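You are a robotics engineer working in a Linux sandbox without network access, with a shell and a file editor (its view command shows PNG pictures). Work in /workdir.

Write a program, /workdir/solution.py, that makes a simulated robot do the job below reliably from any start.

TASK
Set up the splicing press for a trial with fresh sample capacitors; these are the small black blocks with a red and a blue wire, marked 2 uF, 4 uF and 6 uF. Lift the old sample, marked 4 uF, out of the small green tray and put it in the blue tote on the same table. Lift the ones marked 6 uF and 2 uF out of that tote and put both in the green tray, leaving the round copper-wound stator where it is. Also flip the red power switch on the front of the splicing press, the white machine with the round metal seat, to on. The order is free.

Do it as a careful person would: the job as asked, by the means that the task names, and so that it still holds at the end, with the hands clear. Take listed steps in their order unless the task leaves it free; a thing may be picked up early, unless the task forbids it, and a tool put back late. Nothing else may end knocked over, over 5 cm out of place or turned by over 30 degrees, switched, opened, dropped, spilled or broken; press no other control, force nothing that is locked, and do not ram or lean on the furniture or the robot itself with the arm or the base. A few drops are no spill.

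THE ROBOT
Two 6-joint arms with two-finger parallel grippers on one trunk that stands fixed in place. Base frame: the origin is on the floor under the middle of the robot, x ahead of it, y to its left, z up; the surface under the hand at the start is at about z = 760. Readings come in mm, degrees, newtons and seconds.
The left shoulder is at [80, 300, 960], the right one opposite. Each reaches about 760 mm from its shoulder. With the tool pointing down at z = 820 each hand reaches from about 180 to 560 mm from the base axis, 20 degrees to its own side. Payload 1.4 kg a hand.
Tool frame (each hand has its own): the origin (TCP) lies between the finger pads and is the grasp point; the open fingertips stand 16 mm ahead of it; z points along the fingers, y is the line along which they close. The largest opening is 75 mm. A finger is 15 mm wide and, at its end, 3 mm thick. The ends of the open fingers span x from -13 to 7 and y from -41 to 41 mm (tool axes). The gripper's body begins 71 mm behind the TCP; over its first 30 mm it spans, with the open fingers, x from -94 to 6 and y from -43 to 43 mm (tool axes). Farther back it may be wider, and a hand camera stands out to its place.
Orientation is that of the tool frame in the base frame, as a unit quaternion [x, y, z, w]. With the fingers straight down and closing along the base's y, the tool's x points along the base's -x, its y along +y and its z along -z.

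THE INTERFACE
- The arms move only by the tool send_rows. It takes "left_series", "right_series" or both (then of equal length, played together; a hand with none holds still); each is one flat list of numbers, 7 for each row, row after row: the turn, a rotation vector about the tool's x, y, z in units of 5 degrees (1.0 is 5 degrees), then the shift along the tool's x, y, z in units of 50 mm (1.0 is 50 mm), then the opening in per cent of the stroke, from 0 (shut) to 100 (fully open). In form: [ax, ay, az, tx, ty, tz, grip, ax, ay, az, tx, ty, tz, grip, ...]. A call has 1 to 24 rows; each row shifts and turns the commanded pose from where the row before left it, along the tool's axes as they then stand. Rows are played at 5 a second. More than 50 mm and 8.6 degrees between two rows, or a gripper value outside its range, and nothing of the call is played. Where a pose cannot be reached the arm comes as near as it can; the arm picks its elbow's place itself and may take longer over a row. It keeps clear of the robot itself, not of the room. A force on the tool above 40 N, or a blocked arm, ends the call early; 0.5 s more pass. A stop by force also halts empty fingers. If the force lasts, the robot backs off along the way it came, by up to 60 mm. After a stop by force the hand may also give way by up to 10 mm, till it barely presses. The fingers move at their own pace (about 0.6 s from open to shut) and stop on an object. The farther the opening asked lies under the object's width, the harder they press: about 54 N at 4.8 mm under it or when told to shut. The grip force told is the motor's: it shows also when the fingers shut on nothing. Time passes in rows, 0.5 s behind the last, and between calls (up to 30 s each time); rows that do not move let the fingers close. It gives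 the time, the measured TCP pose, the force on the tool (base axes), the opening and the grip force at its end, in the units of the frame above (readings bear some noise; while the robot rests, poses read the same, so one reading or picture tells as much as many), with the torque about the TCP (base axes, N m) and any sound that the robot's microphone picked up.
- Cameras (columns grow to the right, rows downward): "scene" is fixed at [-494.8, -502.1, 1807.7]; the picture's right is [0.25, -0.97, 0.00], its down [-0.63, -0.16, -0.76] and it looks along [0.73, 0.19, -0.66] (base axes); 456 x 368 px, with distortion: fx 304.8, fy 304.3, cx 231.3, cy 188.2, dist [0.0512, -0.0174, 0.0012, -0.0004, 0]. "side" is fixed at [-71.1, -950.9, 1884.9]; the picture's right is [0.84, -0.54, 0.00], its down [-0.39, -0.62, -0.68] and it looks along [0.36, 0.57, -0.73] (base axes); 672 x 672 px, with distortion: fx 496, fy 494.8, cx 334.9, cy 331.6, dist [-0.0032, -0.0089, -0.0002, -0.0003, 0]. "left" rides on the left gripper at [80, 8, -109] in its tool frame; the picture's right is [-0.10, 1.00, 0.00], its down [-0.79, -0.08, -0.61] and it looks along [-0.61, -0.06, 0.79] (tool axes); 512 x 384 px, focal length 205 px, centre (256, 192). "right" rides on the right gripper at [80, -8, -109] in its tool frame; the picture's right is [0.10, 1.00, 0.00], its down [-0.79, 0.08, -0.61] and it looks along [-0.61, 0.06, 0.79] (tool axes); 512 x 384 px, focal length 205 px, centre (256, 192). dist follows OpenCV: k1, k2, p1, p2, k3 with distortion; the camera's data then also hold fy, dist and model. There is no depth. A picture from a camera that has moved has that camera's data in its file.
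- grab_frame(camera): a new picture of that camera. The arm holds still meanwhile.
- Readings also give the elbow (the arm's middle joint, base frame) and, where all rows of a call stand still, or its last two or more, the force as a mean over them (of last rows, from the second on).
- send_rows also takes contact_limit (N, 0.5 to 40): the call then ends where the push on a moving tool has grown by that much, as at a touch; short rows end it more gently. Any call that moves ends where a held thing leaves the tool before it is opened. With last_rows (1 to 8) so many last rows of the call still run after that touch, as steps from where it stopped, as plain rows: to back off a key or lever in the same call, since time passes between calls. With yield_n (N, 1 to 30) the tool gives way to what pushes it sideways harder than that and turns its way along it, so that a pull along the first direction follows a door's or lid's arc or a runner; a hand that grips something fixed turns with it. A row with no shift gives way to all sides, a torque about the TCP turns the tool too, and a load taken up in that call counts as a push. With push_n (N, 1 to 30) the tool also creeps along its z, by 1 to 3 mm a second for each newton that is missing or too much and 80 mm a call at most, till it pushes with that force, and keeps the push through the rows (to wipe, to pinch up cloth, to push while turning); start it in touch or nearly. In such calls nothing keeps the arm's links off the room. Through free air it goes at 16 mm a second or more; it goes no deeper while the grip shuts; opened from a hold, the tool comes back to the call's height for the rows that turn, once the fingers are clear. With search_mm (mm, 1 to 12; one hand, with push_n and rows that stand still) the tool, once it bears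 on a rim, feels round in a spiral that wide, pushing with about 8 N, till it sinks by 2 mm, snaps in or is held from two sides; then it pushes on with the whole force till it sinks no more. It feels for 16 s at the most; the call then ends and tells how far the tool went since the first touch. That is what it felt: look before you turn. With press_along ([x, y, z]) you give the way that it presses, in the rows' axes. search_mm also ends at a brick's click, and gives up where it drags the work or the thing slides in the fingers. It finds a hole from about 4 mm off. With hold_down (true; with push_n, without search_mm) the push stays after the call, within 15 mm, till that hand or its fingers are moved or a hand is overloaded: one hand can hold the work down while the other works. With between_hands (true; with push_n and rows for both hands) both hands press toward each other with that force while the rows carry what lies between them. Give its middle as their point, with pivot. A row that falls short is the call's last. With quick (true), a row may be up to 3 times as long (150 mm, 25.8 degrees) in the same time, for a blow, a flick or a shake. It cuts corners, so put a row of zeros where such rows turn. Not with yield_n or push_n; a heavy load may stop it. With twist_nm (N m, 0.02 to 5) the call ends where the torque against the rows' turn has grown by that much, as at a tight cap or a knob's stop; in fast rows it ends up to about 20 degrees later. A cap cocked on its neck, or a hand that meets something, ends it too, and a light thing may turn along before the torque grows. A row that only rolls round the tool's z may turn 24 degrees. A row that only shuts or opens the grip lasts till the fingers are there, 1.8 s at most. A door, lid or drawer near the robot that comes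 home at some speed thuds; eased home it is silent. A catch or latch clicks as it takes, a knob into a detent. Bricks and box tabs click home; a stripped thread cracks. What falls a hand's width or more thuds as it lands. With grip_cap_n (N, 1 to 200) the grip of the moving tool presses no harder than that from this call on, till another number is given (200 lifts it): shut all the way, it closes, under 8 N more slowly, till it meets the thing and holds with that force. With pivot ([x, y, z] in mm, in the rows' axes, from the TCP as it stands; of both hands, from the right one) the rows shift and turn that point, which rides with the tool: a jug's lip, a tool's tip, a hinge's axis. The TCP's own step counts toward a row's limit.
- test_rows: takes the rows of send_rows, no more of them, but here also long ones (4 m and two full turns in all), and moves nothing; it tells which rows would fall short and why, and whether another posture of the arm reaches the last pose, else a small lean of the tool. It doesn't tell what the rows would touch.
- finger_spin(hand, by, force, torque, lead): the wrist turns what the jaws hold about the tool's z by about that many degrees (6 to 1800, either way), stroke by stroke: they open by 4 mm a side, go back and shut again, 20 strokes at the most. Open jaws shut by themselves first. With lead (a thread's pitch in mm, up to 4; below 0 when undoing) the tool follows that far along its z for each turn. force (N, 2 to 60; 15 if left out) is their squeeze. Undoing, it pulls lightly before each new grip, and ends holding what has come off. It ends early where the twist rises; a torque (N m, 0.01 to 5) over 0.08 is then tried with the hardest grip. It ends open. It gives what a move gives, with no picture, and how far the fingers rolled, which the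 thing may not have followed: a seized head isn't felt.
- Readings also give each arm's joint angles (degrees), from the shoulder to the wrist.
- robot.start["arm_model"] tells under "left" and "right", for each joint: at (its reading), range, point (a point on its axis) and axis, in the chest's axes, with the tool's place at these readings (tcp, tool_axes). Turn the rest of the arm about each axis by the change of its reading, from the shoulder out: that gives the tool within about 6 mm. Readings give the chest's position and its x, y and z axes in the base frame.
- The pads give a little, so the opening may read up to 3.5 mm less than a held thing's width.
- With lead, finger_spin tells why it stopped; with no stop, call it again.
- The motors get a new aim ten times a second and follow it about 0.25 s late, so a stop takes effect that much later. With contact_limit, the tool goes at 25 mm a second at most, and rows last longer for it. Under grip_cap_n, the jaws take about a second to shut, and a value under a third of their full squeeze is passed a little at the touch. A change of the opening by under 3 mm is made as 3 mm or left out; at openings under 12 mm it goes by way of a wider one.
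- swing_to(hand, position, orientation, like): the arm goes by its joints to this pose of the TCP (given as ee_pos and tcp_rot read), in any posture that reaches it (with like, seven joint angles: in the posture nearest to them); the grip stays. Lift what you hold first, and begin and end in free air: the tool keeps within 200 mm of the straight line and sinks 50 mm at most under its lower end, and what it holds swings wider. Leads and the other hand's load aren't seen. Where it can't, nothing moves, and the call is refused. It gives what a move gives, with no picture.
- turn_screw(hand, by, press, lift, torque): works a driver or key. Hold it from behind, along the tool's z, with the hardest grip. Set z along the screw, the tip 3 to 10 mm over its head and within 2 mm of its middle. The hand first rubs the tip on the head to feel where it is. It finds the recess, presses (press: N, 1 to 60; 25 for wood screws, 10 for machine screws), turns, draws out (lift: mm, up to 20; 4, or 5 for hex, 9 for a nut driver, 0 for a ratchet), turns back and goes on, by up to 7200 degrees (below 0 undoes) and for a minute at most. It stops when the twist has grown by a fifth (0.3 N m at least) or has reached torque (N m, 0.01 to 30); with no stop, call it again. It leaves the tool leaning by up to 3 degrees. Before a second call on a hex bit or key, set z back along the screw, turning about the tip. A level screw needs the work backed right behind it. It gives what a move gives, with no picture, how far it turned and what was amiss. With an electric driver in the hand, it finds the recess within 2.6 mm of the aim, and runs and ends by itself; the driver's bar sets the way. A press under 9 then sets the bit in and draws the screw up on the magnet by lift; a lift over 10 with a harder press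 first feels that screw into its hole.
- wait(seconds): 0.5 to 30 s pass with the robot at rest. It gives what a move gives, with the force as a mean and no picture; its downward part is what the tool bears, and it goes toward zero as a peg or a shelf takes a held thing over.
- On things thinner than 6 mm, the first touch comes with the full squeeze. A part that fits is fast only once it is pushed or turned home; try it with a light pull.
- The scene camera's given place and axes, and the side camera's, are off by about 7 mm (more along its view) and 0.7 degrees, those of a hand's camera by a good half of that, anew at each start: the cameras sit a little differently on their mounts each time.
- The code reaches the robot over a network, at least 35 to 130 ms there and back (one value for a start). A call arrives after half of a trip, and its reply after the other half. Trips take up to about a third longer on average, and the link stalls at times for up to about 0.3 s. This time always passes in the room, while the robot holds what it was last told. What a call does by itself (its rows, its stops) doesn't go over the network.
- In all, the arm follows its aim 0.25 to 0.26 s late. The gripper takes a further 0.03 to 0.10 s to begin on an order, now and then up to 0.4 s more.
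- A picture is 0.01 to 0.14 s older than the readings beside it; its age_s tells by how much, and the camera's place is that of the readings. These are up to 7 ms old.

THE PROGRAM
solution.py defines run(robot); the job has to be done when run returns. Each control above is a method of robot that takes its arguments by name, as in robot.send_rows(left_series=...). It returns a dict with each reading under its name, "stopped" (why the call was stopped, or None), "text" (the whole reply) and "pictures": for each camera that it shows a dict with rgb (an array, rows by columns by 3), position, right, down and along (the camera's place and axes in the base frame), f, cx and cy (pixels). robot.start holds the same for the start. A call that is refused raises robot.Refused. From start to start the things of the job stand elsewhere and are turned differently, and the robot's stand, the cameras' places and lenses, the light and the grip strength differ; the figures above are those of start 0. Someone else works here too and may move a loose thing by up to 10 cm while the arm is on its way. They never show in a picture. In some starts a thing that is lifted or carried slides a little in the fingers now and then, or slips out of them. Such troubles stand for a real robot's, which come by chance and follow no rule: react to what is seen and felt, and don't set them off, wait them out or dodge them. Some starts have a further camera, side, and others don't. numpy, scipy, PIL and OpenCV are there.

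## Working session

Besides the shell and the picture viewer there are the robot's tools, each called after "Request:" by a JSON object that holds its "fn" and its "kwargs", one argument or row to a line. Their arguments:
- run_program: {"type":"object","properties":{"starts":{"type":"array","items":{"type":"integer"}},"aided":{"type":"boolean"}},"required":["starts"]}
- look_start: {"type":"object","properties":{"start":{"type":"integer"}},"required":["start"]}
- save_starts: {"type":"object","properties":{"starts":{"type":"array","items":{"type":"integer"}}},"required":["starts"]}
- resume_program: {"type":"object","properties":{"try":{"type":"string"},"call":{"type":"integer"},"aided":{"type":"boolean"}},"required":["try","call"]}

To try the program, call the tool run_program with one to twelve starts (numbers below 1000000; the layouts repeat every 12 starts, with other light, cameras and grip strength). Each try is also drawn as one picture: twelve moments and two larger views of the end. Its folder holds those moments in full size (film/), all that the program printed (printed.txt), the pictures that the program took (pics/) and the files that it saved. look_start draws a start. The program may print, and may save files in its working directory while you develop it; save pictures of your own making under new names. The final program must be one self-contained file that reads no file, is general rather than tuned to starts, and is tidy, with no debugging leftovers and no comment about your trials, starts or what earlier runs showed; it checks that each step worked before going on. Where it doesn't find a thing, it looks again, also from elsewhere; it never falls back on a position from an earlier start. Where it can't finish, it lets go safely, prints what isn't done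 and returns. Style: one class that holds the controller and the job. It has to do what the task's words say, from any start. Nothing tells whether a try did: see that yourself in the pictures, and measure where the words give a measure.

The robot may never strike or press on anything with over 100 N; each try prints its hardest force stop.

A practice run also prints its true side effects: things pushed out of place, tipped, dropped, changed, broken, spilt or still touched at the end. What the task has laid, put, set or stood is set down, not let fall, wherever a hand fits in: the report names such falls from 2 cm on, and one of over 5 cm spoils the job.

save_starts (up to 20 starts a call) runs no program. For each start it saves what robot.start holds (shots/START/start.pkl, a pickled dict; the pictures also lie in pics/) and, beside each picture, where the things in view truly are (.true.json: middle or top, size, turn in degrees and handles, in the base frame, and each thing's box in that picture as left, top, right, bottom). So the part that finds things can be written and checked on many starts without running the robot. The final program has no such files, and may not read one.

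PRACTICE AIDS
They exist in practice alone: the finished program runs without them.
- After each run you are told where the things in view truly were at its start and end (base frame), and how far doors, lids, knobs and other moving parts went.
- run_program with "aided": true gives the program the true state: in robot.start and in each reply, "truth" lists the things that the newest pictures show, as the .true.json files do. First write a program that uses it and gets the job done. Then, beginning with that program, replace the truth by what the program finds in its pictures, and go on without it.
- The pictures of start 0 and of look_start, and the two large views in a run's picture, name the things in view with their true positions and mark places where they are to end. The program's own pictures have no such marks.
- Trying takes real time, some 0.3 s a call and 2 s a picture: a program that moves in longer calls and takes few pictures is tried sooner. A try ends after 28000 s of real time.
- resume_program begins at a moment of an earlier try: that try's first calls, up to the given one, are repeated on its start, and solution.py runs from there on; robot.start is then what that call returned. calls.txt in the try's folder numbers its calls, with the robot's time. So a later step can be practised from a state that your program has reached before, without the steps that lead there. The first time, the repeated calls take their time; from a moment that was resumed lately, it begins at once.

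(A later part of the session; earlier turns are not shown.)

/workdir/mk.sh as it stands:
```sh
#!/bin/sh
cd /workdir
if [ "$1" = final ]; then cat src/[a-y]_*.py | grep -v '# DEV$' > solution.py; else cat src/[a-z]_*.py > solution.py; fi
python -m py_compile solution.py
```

Request:
{"fn": "run_program", "kwargs": {
  "starts": [600,601,602,604,605,606,607,608,609,610,611,619]
}}

```text
start 600: the program ran to its end; ended at 157 s after 114 calls; force stops 0; side effects: none; picture: runs/017_start600/film.png
truly, at the start (base frame, mm): box capacitor middle [447.0, -369.0, 777.0], turned 135.0 degrees; blue tote top [275.0, -622.0, 764.0], turned 35.0 degrees; box capacitor middle [332.0, -611.0, 777.0], turned 29.0 degrees; green pass tray top [454.0, -355.0, 764.0], turned 135.0 degrees; box capacitor middle [199.0, -703.0, 777.0], turned 32.0 degrees; splicing press power switch middle [663.0, -76.0, 1238.0], turned to -0.0 degrees (shut 0.0, open 50.0); green pass tray middle [454.0, -355.0, 785.0], turned 135.0 degrees; unspliced stator middle [345.0, -512.0, 792.0], turned 35.0 degrees; crimping ram middle [674.0, -222.0, 1001.0], slid to -0.0 (shut 0.0, open 45.0); tote middle [275.0, -622.0, 815.0], turned 35.0 degrees; zero button middle [573.0, -177.0, 1245.0], slid to -0.0 (shut 0.0, open 4.0)
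truly, at the end (base frame, mm): box capacitor middle [226.0, -595.0, 777.0], turned -131.0 degrees; blue tote top [275.0, -622.0, 764.0], turned 35.0 degrees; box capacitor middle [484.0, -369.0, 777.0], turned -17.0 degrees; green pass tray top [454.0, -355.0, 764.0], turned 135.0 degrees; box capacitor middle [427.0, -313.0, 777.0], turned -16.0 degrees; splicing press power switch middle [663.0, -76.0, 1252.0], turned to 50.0 degrees (shut 0.0, open 50.0); tote middle [275.0, -622.0, 815.0], turned 35.0 degrees; unspliced stator middle [345.0, -512.0, 792.0], turned 35.0 degrees; green pass tray middle [454.0, -355.0, 785.0], turned 135.0 degrees
truly, parts that move: splicing press power switch turns from 0 (shut) to 50 (open) degrees: -0 at the start, -0 to 50 on the way, 50 at the end; crimping ram slides from 0 (shut) to 45 (open) mm: -0 at the start, -0 to -0 on the way, -0 at the end; zero button slides from 0 (shut) to 4 (open) mm: -0 at the start, -0 to -0 on the way, -0 at the end; splice button slides from 0 (shut) to 4 (open) mm: -0 at the start, -0 to -0 on the way, -0 at the end; stroke button slides from 0 (shut) to 4 (open) mm: -0 at the start, -0 to -0 on the way, -0 at the end; terminal press power switch turns from 0 (shut) to 50 (open) degrees: -0 at the start, -0 to -0 on the way, -0 at the end
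Done: the samples are exchanged and the press is on.

start 601: the program ran to its end; ended at 177 s after 129 calls; force stops 0; side effects: none; picture: runs/017_start601/film.png
truly, at the start (base frame, mm): box capacitor middle [564.0, -487.0, 777.0], turned 135.0 degrees; blue tote top [338.0, -602.0, 764.0], turned -40.0 degrees; box capacitor middle [363.0, -655.0, 777.0], turned -46.0 degrees; green pass tray top [571.0, -473.0, 764.0], turned 135.0 degrees; box capacitor middle [239.0, -551.0, 777.0], turned -43.0 degrees; splicing press power switch middle [663.0, -76.0, 1238.0], turned to -0.0 degrees (shut 0.0, open 50.0); tote middle [338.0, -602.0, 815.0], turned -40.0 degrees; unspliced stator middle [462.0, -641.0, 792.0], turned -40.0 degrees
truly, at the end (base frame, mm): box capacitor middle [364.0, -519.0, 777.0], turned 140.0 degrees; blue tote top [338.0, -602.0, 764.0], turned -40.0 degrees; box capacitor middle [594.0, -488.0, 777.0], turned -23.0 degrees; green pass tray top [571.0, -473.0, 764.0], turned 135.0 degrees; box capacitor middle [546.0, -428.0, 777.0], turned -30.0 degrees; splicing press power switch middle [663.0, -76.0, 1252.0], turned to 50.0 degrees (shut 0.0, open 50.0); tote middle [338.0, -602.0, 815.0], turned -40.0 degrees; unspliced stator middle [462.0, -641.0, 792.0], turned -40.0 degrees
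truly, parts that move: splicing press power switch turns from 0 (shut) to 50 (open) degrees: -0 at the start, -0 to 50 on the way, 50 at the end; splice button slides from 0 (shut) to 4 (open) mm: -0 at the start, -0 to -0 on the way, -0 at the end; zero button slides from 0 (shut) to 4 (open) mm: -0 at the start, -0 to -0 on the way, -0 at the end; crimping ram slides from 0 (shut) to 45 (open) mm: -0 at the start, -0 to -0 on the way, -0 at the end; stroke button slides from 0 (shut) to 4 (open) mm: -0 at the start, -0 to -0 on the way, -0 at the end; terminal press power switch turns from 0 (shut) to 50 (open) degrees: -0 at the start, -0 to -0 on the way, -0 at the end
Done: the samples are exchanged and the press is on.

start 602: the program ran to its end; ended at 205 s after 141 calls; force stops 0; side effects: none; picture: runs/017_start602/film.png
truly, at the start (base frame, mm): box capacitor middle [524.0, -447.0, 777.0], turned 135.0 degrees; blue tote top [332.0, -629.0, 764.0], turned 148.0 degrees; box capacitor middle [300.0, -581.0, 777.0], turned 143.0 degrees; green pass tray top [532.0, -433.0, 764.0], turned 135.0 degrees; box capacitor middle [437.0, -666.0, 777.0], turned 145.0 degrees; splicing press power switch middle [663.0, -76.0, 1238.0], turned to -0.0 degrees (shut 0.0, open 50.0); unspliced stator middle [204.0, -609.0, 792.0], turned 148.0 degrees; tote middle [332.0, -629.0, 815.0], turned 148.0 degrees; green pass tray middle [532.0, -433.0, 785.0], turned 135.0 degrees
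truly, at the end (base frame, mm): box capacitor middle [357.0, -641.0, 777.0], turned -34.0 degrees; blue tote top [332.0, -629.0, 764.0], turned 148.0 degrees; box capacitor middle [502.0, -420.0, 777.0], turned 135.0 degrees; green pass tray top [531.0, -433.0, 764.0], turned 135.0 degrees; box capacitor middle [571.0, -457.0, 777.0], turned -42.0 degrees; splicing press power switch middle [663.0, -76.0, 1252.0], turned to 50.0 degrees (shut 0.0, open 50.0); unspliced stator middle [204.0, -609.0, 792.0], turned 148.0 degrees; tote middle [332.0, -629.0, 815.0], turned 148.0 degrees
truly, parts that move: splicing press power switch turns from 0 (shut) to 50 (open) degrees: -0 at the start, -0 to 50 on the way, 50 at the end; splice button slides from 0 (shut) to 4 (open) mm: -0 at the start, -0 to -0 on the way, -0 at the end; zero button slides from 0 (shut) to 4 (open) mm: -0 at the start, -0 to -0 on the way, -0 at the end; crimping ram slides from 0 (shut) to 45 (open) mm: -0 at the start, -0 to -0 on the way, -0 at the end; stroke button slides from 0 (shut) to 4 (open) mm: -0 at the start, -0 to -0 on the way, -0 at the end; terminal press power switch turns from 0 (shut) to 50 (open) degrees: -0 at the start, -0 to -0 on the way, -0 at the end
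A capacitor is not as it was; choosing anew.
Done: the samples are exchanged and the press is on.

start 604: the program ran to its end; ended at 163 s after 118 calls; force stops 0; side effects: none; picture: runs/017_start604/film.png
truly, at the start (base frame, mm): box capacitor middle [519.0, -442.0, 777.0], turned 135.0 degrees; blue tote top [285.0, -660.0, 764.0], turned 130.0 degrees; box capacitor middle [269.0, -604.0, 777.0], turned 124.0 degrees; green pass tray top [527.0, -428.0, 764.0], turned 135.0 degrees; box capacitor middle [374.0, -727.0, 777.0], turned 127.0 degrees; splicing press power switch middle [628.0, -41.0, 1238.0], turned to -0.0 degrees (shut 0.0, open 50.0); unspliced stator middle [169.0, -601.0, 792.0], turned 130.0 degrees; tote middle [285.0, -660.0, 815.0], turned 130.0 degrees; green pass tray middle [527.0, -428.0, 785.0], turned 135.0 degrees
truly, at the end (base frame, mm): box capacitor middle [308.0, -678.0, 777.0], turned -50.0 degrees; blue tote top [285.0, -660.0, 764.0], turned 130.0 degrees; box capacitor middle [540.0, -456.0, 777.0], turned 135.0 degrees; green pass tray top [526.0, -428.0, 764.0], turned 135.0 degrees; box capacitor middle [493.0, -398.0, 777.0], turned 135.0 degrees; splicing press power switch middle [628.0, -41.0, 1252.0], turned to 50.0 degrees (shut 0.0, open 50.0); unspliced stator middle [169.0, -601.0, 792.0], turned 130.0 degrees; tote middle [285.0, -660.0, 815.0], turned 130.0 degrees
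truly, parts that move: splicing press power switch turns from 0 (shut) to 50 (open) degrees: -0 at the start, -0 to 50 on the way, 50 at the end; splice button slides from 0 (shut) to 4 (open) mm: -0 at the start, -0 to -0 on the way, -0 at the end; zero button slides from 0 (shut) to 4 (open) mm: -0 at the start, -0 to -0 on the way, -0 at the end; crimping ram slides from 0 (shut) to 45 (open) mm: -0 at the start, -0 to -0 on the way, -0 at the end; stroke button slides from 0 (shut) to 4 (open) mm: -0 at the start, -0 to -0 on the way, -0 at the end; terminal press power switch turns from 0 (shut) to 50 (open) degrees: -0 at the start, -0 to -0 on the way, -0 at the end
Done: the samples are exchanged and the press is on.

start 605: the program ran to its end; ended at 154 s after 114 calls; force stops 0; side effects: none; picture: runs/017_start605/film.png
truly, at the start (base frame, mm): box capacitor middle [492.0, -434.0, 777.0], turned 135.0 degrees; blue tote top [244.0, -668.0, 764.0], turned -41.0 degrees; box capacitor middle [268.0, -721.0, 777.0], turned -46.0 degrees; green pass tray top [500.0, -420.0, 764.0], turned 135.0 degrees; box capacitor middle [146.0, -616.0, 777.0], turned -44.0 degrees; splicing press power switch middle [628.0, -111.0, 1238.0], turned to -0.0 degrees (shut 0.0, open 50.0); tote middle [244.0, -668.0, 815.0], turned -41.0 degrees; unspliced stator middle [368.0, -708.0, 792.0], turned -41.0 degrees; green pass tray middle [500.0, -420.0, 785.0], turned 135.0 degrees
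truly, at the end (base frame, mm): box capacitor middle [240.0, -631.0, 777.0], turned 139.0 degrees; blue tote top [244.0, -668.0, 764.0], turned -41.0 degrees; box capacitor middle [510.0, -450.0, 777.0], turned 136.0 degrees; green pass tray top [499.0, -420.0, 764.0], turned 135.0 degrees; box capacitor middle [460.0, -395.0, 777.0], turned 136.0 degrees; splicing press power switch middle [628.0, -111.0, 1252.0], turned to 50.0 degrees (shut 0.0, open 50.0); tote middle [244.0, -668.0, 815.0], turned -41.0 degrees; unspliced stator middle [368.0, -708.0, 792.0], turned -40.0 degrees
truly, parts that move: splicing press power switch turns from 0 (shut) to 50 (open) degrees: -0 at the start, -0 to 50 on the way, 50 at the end; splice button slides from 0 (shut) to 4 (open) mm: -0 at the start, -0 to -0 on the way, -0 at the end; zero button slides from 0 (shut) to 4 (open) mm: -0 at the start, -0 to -0 on the way, -0 at the end; crimping ram slides from 0 (shut) to 45 (open) mm: -0 at the start, -0 to -0 on the way, -0 at the end; stroke button slides from 0 (shut) to 4 (open) mm: -0 at the start, -0 to -0 on the way, -0 at the end; terminal press power switch turns from 0 (shut) to 50 (open) degrees: -0 at the start, -0 to -0 on the way, -0 at the end
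Done: the samples are exchanged and the press is on.

start 606: the program ran to its end; ended at 146 s after 115 calls; force stops 0; side effects: none; picture: runs/017_start606/film.png
truly, at the start (base frame, mm): box capacitor middle [466.0, -319.0, 777.0], turned 135.0 degrees; blue tote top [375.0, -649.0, 764.0], turned 39.0 degrees; box capacitor middle [431.0, -634.0, 777.0], turned 33.0 degrees; green pass tray top [474.0, -304.0, 764.0], turned 135.0 degrees; box capacitor middle [306.0, -736.0, 777.0], turned 36.0 degrees; green pass tray middle [474.0, -304.0, 785.0], turned 135.0 degrees; unspliced stator middle [436.0, -534.0, 792.0], turned 39.0 degrees; crimping ram middle [674.0, -151.0, 1001.0], slid to -0.0 (shut 0.0, open 45.0); tote middle [375.0, -649.0, 815.0], turned 39.0 degrees
truly, at the end (base frame, mm): box capacitor middle [358.0, -666.0, 777.0], turned 39.0 degrees; blue tote top [375.0, -649.0, 764.0], turned 39.0 degrees; box capacitor middle [497.0, -324.0, 777.0], turned 126.0 degrees; green pass tray top [473.0, -305.0, 764.0], turned 135.0 degrees; box capacitor middle [444.0, -289.0, 777.0], turned 136.0 degrees; splicing press power switch middle [663.0, -5.0, 1252.0], turned to 50.0 degrees (shut 0.0, open 50.0); tote middle [375.0, -649.0, 815.0], turned 39.0 degrees; unspliced stator middle [436.0, -534.0, 792.0], turned 39.0 degrees
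truly, parts that move: crimping ram slides from 0 (shut) to 45 (open) mm: -0 at the start, -0 to -0 on the way, -0 at the end; splicing press power switch turns from 0 (shut) to 50 (open) degrees: -0 at the start, -0 to 50 on the way, 50 at the end; zero button slides from 0 (shut) to 4 (open) mm: -0 at the start, -0 to -0 on the way, -0 at the end; splice button slides from 0 (shut) to 4 (open) mm: -0 at the start, -0 to -0 on the way, -0 at the end; stroke button slides from 0 (shut) to 4 (open) mm: -0 at the start, -0 to -0 on the way, -0 at the end; terminal press power switch turns from 0 (shut) to 50 (open) degrees: -0 at the start, -0 to -0 on the way, -0 at the end
Done: the samples are exchanged and the press is on.

start 607: the program ran to its end; ended at 176 s after 130 calls; force stops 0; side effects: none; picture: runs/017_start607/film.png
truly, at the start (base frame, mm): box capacitor middle [591.0, -335.0, 777.0], turned 135.0 degrees; blue tote top [337.0, -619.0, 764.0], turned 113.0 degrees; box capacitor middle [339.0, -562.0, 777.0], turned 107.0 degrees; green pass tray top [599.0, -321.0, 764.0], turned 135.0 degrees; box capacitor middle [401.0, -710.0, 777.0], turned 110.0 degrees; splicing press power switch middle [698.0, -41.0, 1238.0], turned to -0.0 degrees (shut 0.0, open 50.0); unspliced stator middle [244.0, -528.0, 792.0], turned 113.0 degrees; tote middle [337.0, -619.0, 815.0], turned 113.0 degrees
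truly, at the end (base frame, mm): box capacitor middle [304.0, -667.0, 777.0], turned -67.0 degrees; blue tote top [337.0, -619.0, 764.0], turned 113.0 degrees; box capacitor middle [609.0, -352.0, 777.0], turned 117.0 degrees; green pass tray top [597.0, -322.0, 764.0], turned 135.0 degrees; box capacitor middle [558.0, -295.0, 777.0], turned 106.0 degrees; splicing press power switch middle [698.0, -41.0, 1252.0], turned to 50.0 degrees (shut 0.0, open 50.0); unspliced stator middle [244.0, -528.0, 792.0], turned 113.0 degrees; tote middle [337.0, -619.0, 815.0], turned 113.0 degrees
truly, parts that move: splicing press power switch turns from 0 (shut) to 50 (open) degrees: -0 at the start, -0 to 50 on the way, 50 at the end; zero button slides from 0 (shut) to 4 (open) mm: -0 at the start, -0 to -0 on the way, -0 at the end; splice button slides from 0 (shut) to 4 (open) mm: -0 at the start, -0 to -0 on the way, -0 at the end; crimping ram slides from 0 (shut) to 45 (open) mm: -0 at the start, -0 to -0 on the way, -0 at the end; stroke button slides from 0 (shut) to 4 (open) mm: -0 at the start, -0 to -0 on the way, -0 at the end; terminal press power switch turns from 0 (shut) to 50 (open) degrees: -0 at the start, -0 to -0 on the way, -0 at the end
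Done: the samples are exchanged and the press is on.

start 608: the program ran to its end; ended at 214 s after 170 calls; force stops 0; side effects: none; picture: runs/017_start608/film.png
truly, at the start (base frame, mm): box capacitor middle [538.0, -391.0, 777.0], turned 135.0 degrees; blue tote top [326.0, -586.0, 764.0], turned -141.0 degrees; box capacitor middle [270.0, -600.0, 777.0], turned -147.0 degrees; green pass tray top [546.0, -376.0, 764.0], turned 135.0 degrees; box capacitor middle [396.0, -500.0, 777.0], turned -144.0 degrees; splicing press power switch middle [628.0, 30.0, 1238.0], turned to -0.0 degrees (shut 0.0, open 50.0); unspliced stator middle [264.0, -700.0, 792.0], turned -141.0 degrees; tote middle [326.0, -586.0, 815.0], turned -141.0 degrees
truly, at the end (base frame, mm): box capacitor middle [382.0, -606.0, 777.0], turned -142.0 degrees; blue tote top [326.0, -586.0, 764.0], turned -141.0 degrees; box capacitor middle [558.0, -405.0, 777.0], turned -46.0 degrees; green pass tray top [546.0, -376.0, 764.0], turned 135.0 degrees; box capacitor middle [523.0, -359.0, 777.0], turned -62.0 degrees; splicing press power switch middle [628.0, 30.0, 1252.0], turned to 50.0 degrees (shut 0.0, open 50.0); tote middle [326.0, -586.0, 815.0], turned -141.0 degrees; unspliced stator middle [264.0, -700.0, 792.0], turned -141.0 degrees
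truly, parts that move: splicing press power switch turns from 0 (shut) to 50 (open) degrees: -0 at the start, -0 to 50 on the way, 50 at the end; zero button slides from 0 (shut) to 4 (open) mm: -0 at the start, -0 to -0 on the way, -0 at the end; splice button slides from 0 (shut) to 4 (open) mm: -0 at the start, -0 to -0 on the way, -0 at the end; crimping ram slides from 0 (shut) to 45 (open) mm: -0 at the start, -0 to -0 on the way, -0 at the end; stroke button slides from 0 (shut) to 4 (open) mm: -0 at the start, -0 to -0 on the way, -0 at the end; terminal press power switch turns from 0 (shut) to 50 (open) degrees: -0 at the start, -0 to -0 on the way, -0 at the end
A capacitor is not as it was; choosing anew.
Done: the samples are exchanged and the press is on.

start 609: the program ran to its end; ended at 190 s after 146 calls; force stops 0; side effects: none; picture: runs/017_start609/film.png
truly, at the start (base frame, mm): box capacitor middle [570.0, -356.0, 777.0], turned 135.0 degrees; blue tote top [348.0, -629.0, 764.0], turned 48.0 degrees; box capacitor middle [401.0, -607.0, 777.0], turned 42.0 degrees; green pass tray top [577.0, -342.0, 764.0], turned 135.0 degrees; box capacitor middle [293.0, -726.0, 777.0], turned 45.0 degrees; splicing press power switch middle [698.0, -41.0, 1238.0], turned to -0.0 degrees (shut 0.0, open 50.0); tote middle [348.0, -629.0, 815.0], turned 48.0 degrees; unspliced stator middle [391.0, -507.0, 792.0], turned 48.0 degrees
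truly, at the end (base frame, mm): box capacitor middle [352.0, -668.0, 777.0], turned 48.0 degrees; blue tote top [348.0, -629.0, 764.0], turned 48.0 degrees; box capacitor middle [595.0, -372.0, 777.0], turned 136.0 degrees; green pass tray top [577.0, -342.0, 764.0], turned 135.0 degrees; box capacitor middle [542.0, -313.0, 777.0], turned 129.0 degrees; splicing press power switch middle [698.0, -41.0, 1252.0], turned to 50.0 degrees (shut 0.0, open 50.0); tote middle [348.0, -629.0, 815.0], turned 48.0 degrees; unspliced stator middle [391.0, -507.0, 792.0], turned 48.0 degrees
truly, parts that move: splicing press power switch turns from 0 (shut) to 50 (open) degrees: -0 at the start, -0 to 50.1 on the way, 50 at the end; zero button slides from 0 (shut) to 4 (open) mm: -0 at the start, -0 to -0 on the way, -0 at the end; splice button slides from 0 (shut) to 4 (open) mm: -0 at the start, -0 to -0 on the way, -0 at the end; crimping ram slides from 0 (shut) to 45 (open) mm: -0 at the start, -0 to -0 on the way, -0 at the end; stroke button slides from 0 (shut) to 4 (open) mm: -0 at the start, -0 to -0 on the way, -0 at the end; terminal press power switch turns from 0 (shut) to 50 (open) degrees: -0 at the start, -0 to -0 on the way, -0 at the end
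Looking again: stopped in row 9 (right hand): the held thing left the tool; the commanded pose is now the measured one.
A capacitor is not as it was; choosing anew.
Done: the samples are exchanged and the press is on.

start 610: the program ran to its end; ended at 155 s after 117 calls; force stops 0; side effects: none; picture: runs/017_start610/film.png
truly, at the start (base frame, mm): box capacitor middle [436.0, -359.0, 777.0], turned 135.0 degrees; blue tote top [284.0, -670.0, 764.0], turned 143.0 degrees; box capacitor middle [256.0, -619.0, 777.0], turned 137.0 degrees; green pass tray top [443.0, -345.0, 764.0], turned 135.0 degrees; box capacitor middle [385.0, -716.0, 777.0], turned 140.0 degrees; splicing press power switch middle [628.0, -41.0, 1238.0], turned to -0.0 degrees (shut 0.0, open 50.0); green pass tray middle [443.0, -345.0, 785.0], turned 135.0 degrees; crimping ram middle [639.0, -187.0, 1001.0], slid to -0.0 (shut 0.0, open 45.0); tote middle [284.0, -670.0, 815.0], turned 143.0 degrees; zero button middle [538.0, -142.0, 1245.0], slid to -0.0 (shut 0.0, open 4.0); unspliced stator middle [158.0, -637.0, 792.0], turned 143.0 degrees
truly, at the end (base frame, mm): box capacitor middle [295.0, -704.0, 777.0], turned -37.0 degrees; blue tote top [284.0, -670.0, 764.0], turned 143.0 degrees; box capacitor middle [459.0, -374.0, 777.0], turned 137.0 degrees; green pass tray top [443.0, -345.0, 764.0], turned 135.0 degrees; box capacitor middle [411.0, -317.0, 777.0], turned 136.0 degrees; splicing press power switch middle [628.0, -41.0, 1252.0], turned to 50.0 degrees (shut 0.0, open 50.0); unspliced stator middle [158.0, -637.0, 792.0], turned 143.0 degrees; tote middle [284.0, -670.0, 815.0], turned 143.0 degrees; green pass tray middle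 [443.0, -345.0, 785.0], turned 135.0 degrees
truly, parts that move: splicing press power switch turns from 0 (shut) to 50 (open) degrees: -0 at the start, -0 to 50 on the way, 50 at the end; crimping ram slides from 0 (shut) to 45 (open) mm: -0 at the start, -0 to -0 on the way, -0 at the end; zero button slides from 0 (shut) to 4 (open) mm: -0 at the start, -0 to -0 on the way, -0 at the end; splice button slides from 0 (shut) to 4 (open) mm: -0 at the start, -0 to -0 on the way, -0 at the end; stroke button slides from 0 (shut) to 4 (open) mm: -0 at the start, -0 to -0 on the way, -0 at the end; terminal press power switch turns from 0 (shut) to 50 (open) degrees: -0 at the start, -0 to -0 on the way, -0 at the end
Done: the samples are exchanged and the press is on.

start 611: the program ran to its end; ended at 156 s after 121 calls; force stops 0; side effects: none; picture: runs/017_start611/film.png
truly, at the start (base frame, mm): box capacitor middle [570.0, -422.0, 777.0], turned 135.0 degrees; blue tote top [408.0, -648.0, 764.0], turned 135.0 degrees; box capacitor middle [388.0, -594.0, 777.0], turned 129.0 degrees; green pass tray top [577.0, -408.0, 764.0], turned 135.0 degrees; box capacitor middle [502.0, -708.0, 777.0], turned 132.0 degrees; splicing press power switch middle [663.0, -5.0, 1238.0], turned to -0.0 degrees (shut 0.0, open 50.0); unspliced stator middle [288.0, -599.0, 792.0], turned 135.0 degrees; tote middle [408.0, -648.0, 815.0], turned 135.0 degrees
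truly, at the end (base frame, mm): box capacitor middle [415.0, -684.0, 777.0], turned -45.0 degrees; blue tote top [408.0, -648.0, 764.0], turned 135.0 degrees; box capacitor middle [595.0, -437.0, 777.0], turned 130.0 degrees; green pass tray top [577.0, -408.0, 764.0], turned 135.0 degrees; box capacitor middle [554.0, -374.0, 777.0], turned 132.0 degrees; splicing press power switch middle [663.0, -5.0, 1252.0], turned to 50.0 degrees (shut 0.0, open 50.0); unspliced stator middle [288.0, -599.0, 792.0], turned 135.0 degrees; tote middle [408.0, -648.0, 815.0], turned 135.0 degrees
truly, parts that move: splicing press power switch turns from 0 (shut) to 50 (open) degrees: -0 at the start, -0 to 50 on the way, 50 at the end; zero button slides from 0 (shut) to 4 (open) mm: -0 at the start, -0 to -0 on the way, -0 at the end; splice button slides from 0 (shut) to 4 (open) mm: -0 at the start, -0 to -0 on the way, -0 at the end; crimping ram slides from 0 (shut) to 45 (open) mm: -0 at the start, -0 to -0 on the way, -0 at the end; stroke button slides from 0 (shut) to 4 (open) mm: -0 at the start, -0 to -0 on the way, -0 at the end; terminal press power switch turns from 0 (shut) to 50 (open) degrees: -0 at the start, -0 to -0 on the way, -0 at the end
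Done: the samples are exchanged and the press is on.

start 619: the simulator could not run this start; take another
```

```bash
cd /workdir && ./mk.sh final && wc -l solution.py && python3 -c "import ast;ast.parse(open('solution.py').read())" && grep -nE "DEV|pickle|open\(|imwrite|truth" solution.py; head -60 solution.py
```

```text
1596 solution.py
"""Exchange the sample capacitors at the splicing press and switch the press on.

Lengths are in mm and angles in degrees. A pose is a 4 x 4 matrix in the base frame. A "read" pose is
what the motors report; all other poses are true ones, after the calibration that the pictures give.
"""
import itertools
from collections import Counter

import cv2
import numpy as np
from scipy.spatial.transform import Rotation


class SplicerSetup:
    """The controller and the job."""

    TABLE = 760.0
    FLOOR = 764.0  # inside the tote and the tray
    CARRY_Z = 928.0
    CARRIER = "right"
    GOALS = {4: "tote", 6: "tray", 2: "tray"}
    ROUNDS = 36  # of picking and putting, at the most
    PATIENCE = 9  # setbacks in a row

    # Poses to look from, as heading, radius, height, pitch, lean and roll (see polar_pose).
    PRESS_LOOKS = [(heading, 240, 1295, 105, 0, 0) for heading in (-30, -55, -5, 25)]
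    OVERVIEWS = [(heading, 260, 1060, 165, 0, 0) for heading in (-65, -38, -12)]
    TABLE_LOOKS = [(heading, radius, height, pitch, 0, roll)
                   for radius, height, pitch, roll, headings in (
                       (400, 990, 170, 0, (-20, -45, -70)), (330, 985, 180, 80, (-85, -55, -25)),
                       (450, 960, 160, 0, (-15, -40, -65)), (330, 985, 180, -80, (-60, -30, 0)))
                   for heading in headings]

    # Length, width and height of each crate, and how far its rim stands out.
    CRATES = {"tote": (400.0, 280.0, 110.0, 4.5), "tray": (200.0, 140.0, 50.0, 2.0)}
    # Where in each a capacitor may be laid: the span and counts of a grid, and the gap wished for to the next one.
    BERTHS = {"tote": ((280, 160), (11, 7), 80.0), "tray": ((120, 36), (9, 5), 36.0)}
    STATOR = np.array([90.0, 90.0, 50.0])

    # A capacitor's frame: the origin in the middle of its block, the wires along +y, the mark on +z.
    BLOCK = np.array([38.0, 48.0, 26.0])
    WIRES = ((0.0, 50.0, 2.0), (20.0, 52.0, 18.0))
    RESTS = ((0, 0), (0, 90), (90, 0))  # turns about x and y that lay it flat, on its side, on its end
    STROKES = {
        2: [[(-14.2, 11.0), (-13.2, 13.2), (-11.2, 13.6), (-9.2, 13.0), (-8.6, 11.0), (-9.6, 9.0), (-13.0, 6.2),
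             (-14.2, 4.0), (-8.2, 4.0)]],
        4: [[(-9.6, 3.8), (-9.6, 13.6), (-14.6, 6.4), (-7.8, 6.4)]],
        6: [[(-8.8, 12.4), (-11.0, 13.6), (-13.2, 12.4), (-14.0, 8.6), (-13.4, 5.0), (-11.0, 3.8), (-9.0, 4.8),
             (-8.5, 6.8), (-9.2, 8.9), (-11.0, 9.6), (-13.6, 8.0)]],
        "uF": [[(-0.8, 10.8), (-0.8, 5.2), (1.0, 3.8), (4.0, 5.6)], [(4.2, 10.8), (4.2, 3.8)],
               [(8.4, 3.8), (8.4, 13.4), (14.4, 13.4)], [(8.4, 8.4), (14.0, 8.4)]],
    }

    # The press's frame: the origin on the switch's hinge, x to the right along the panel, y into it.
    # Its parts are boxes, given by middle and size.
    DISPLAY = ((80.0, 1.0, 70.5), (96.0, 2.0, 32.0))
    SWITCH_PLATE = ((0.0, 1.0, 0.0), (20.5, 2.0, 34.5))
    STICKER = ((100.5, 42.0, -128.0), (79.0, 0.2, 74.0))
    BUTTONS = {"green": ((65.0, -7.5, 0.0), (20.0, 7.0, 20.0)), "black": ((135.0, -7.5, 0.0), (20.0, 7.0, 20.0))}
    LEVER = ((0.0, -16.0, 0.0), (13.0, 28.0, 6.5))
```

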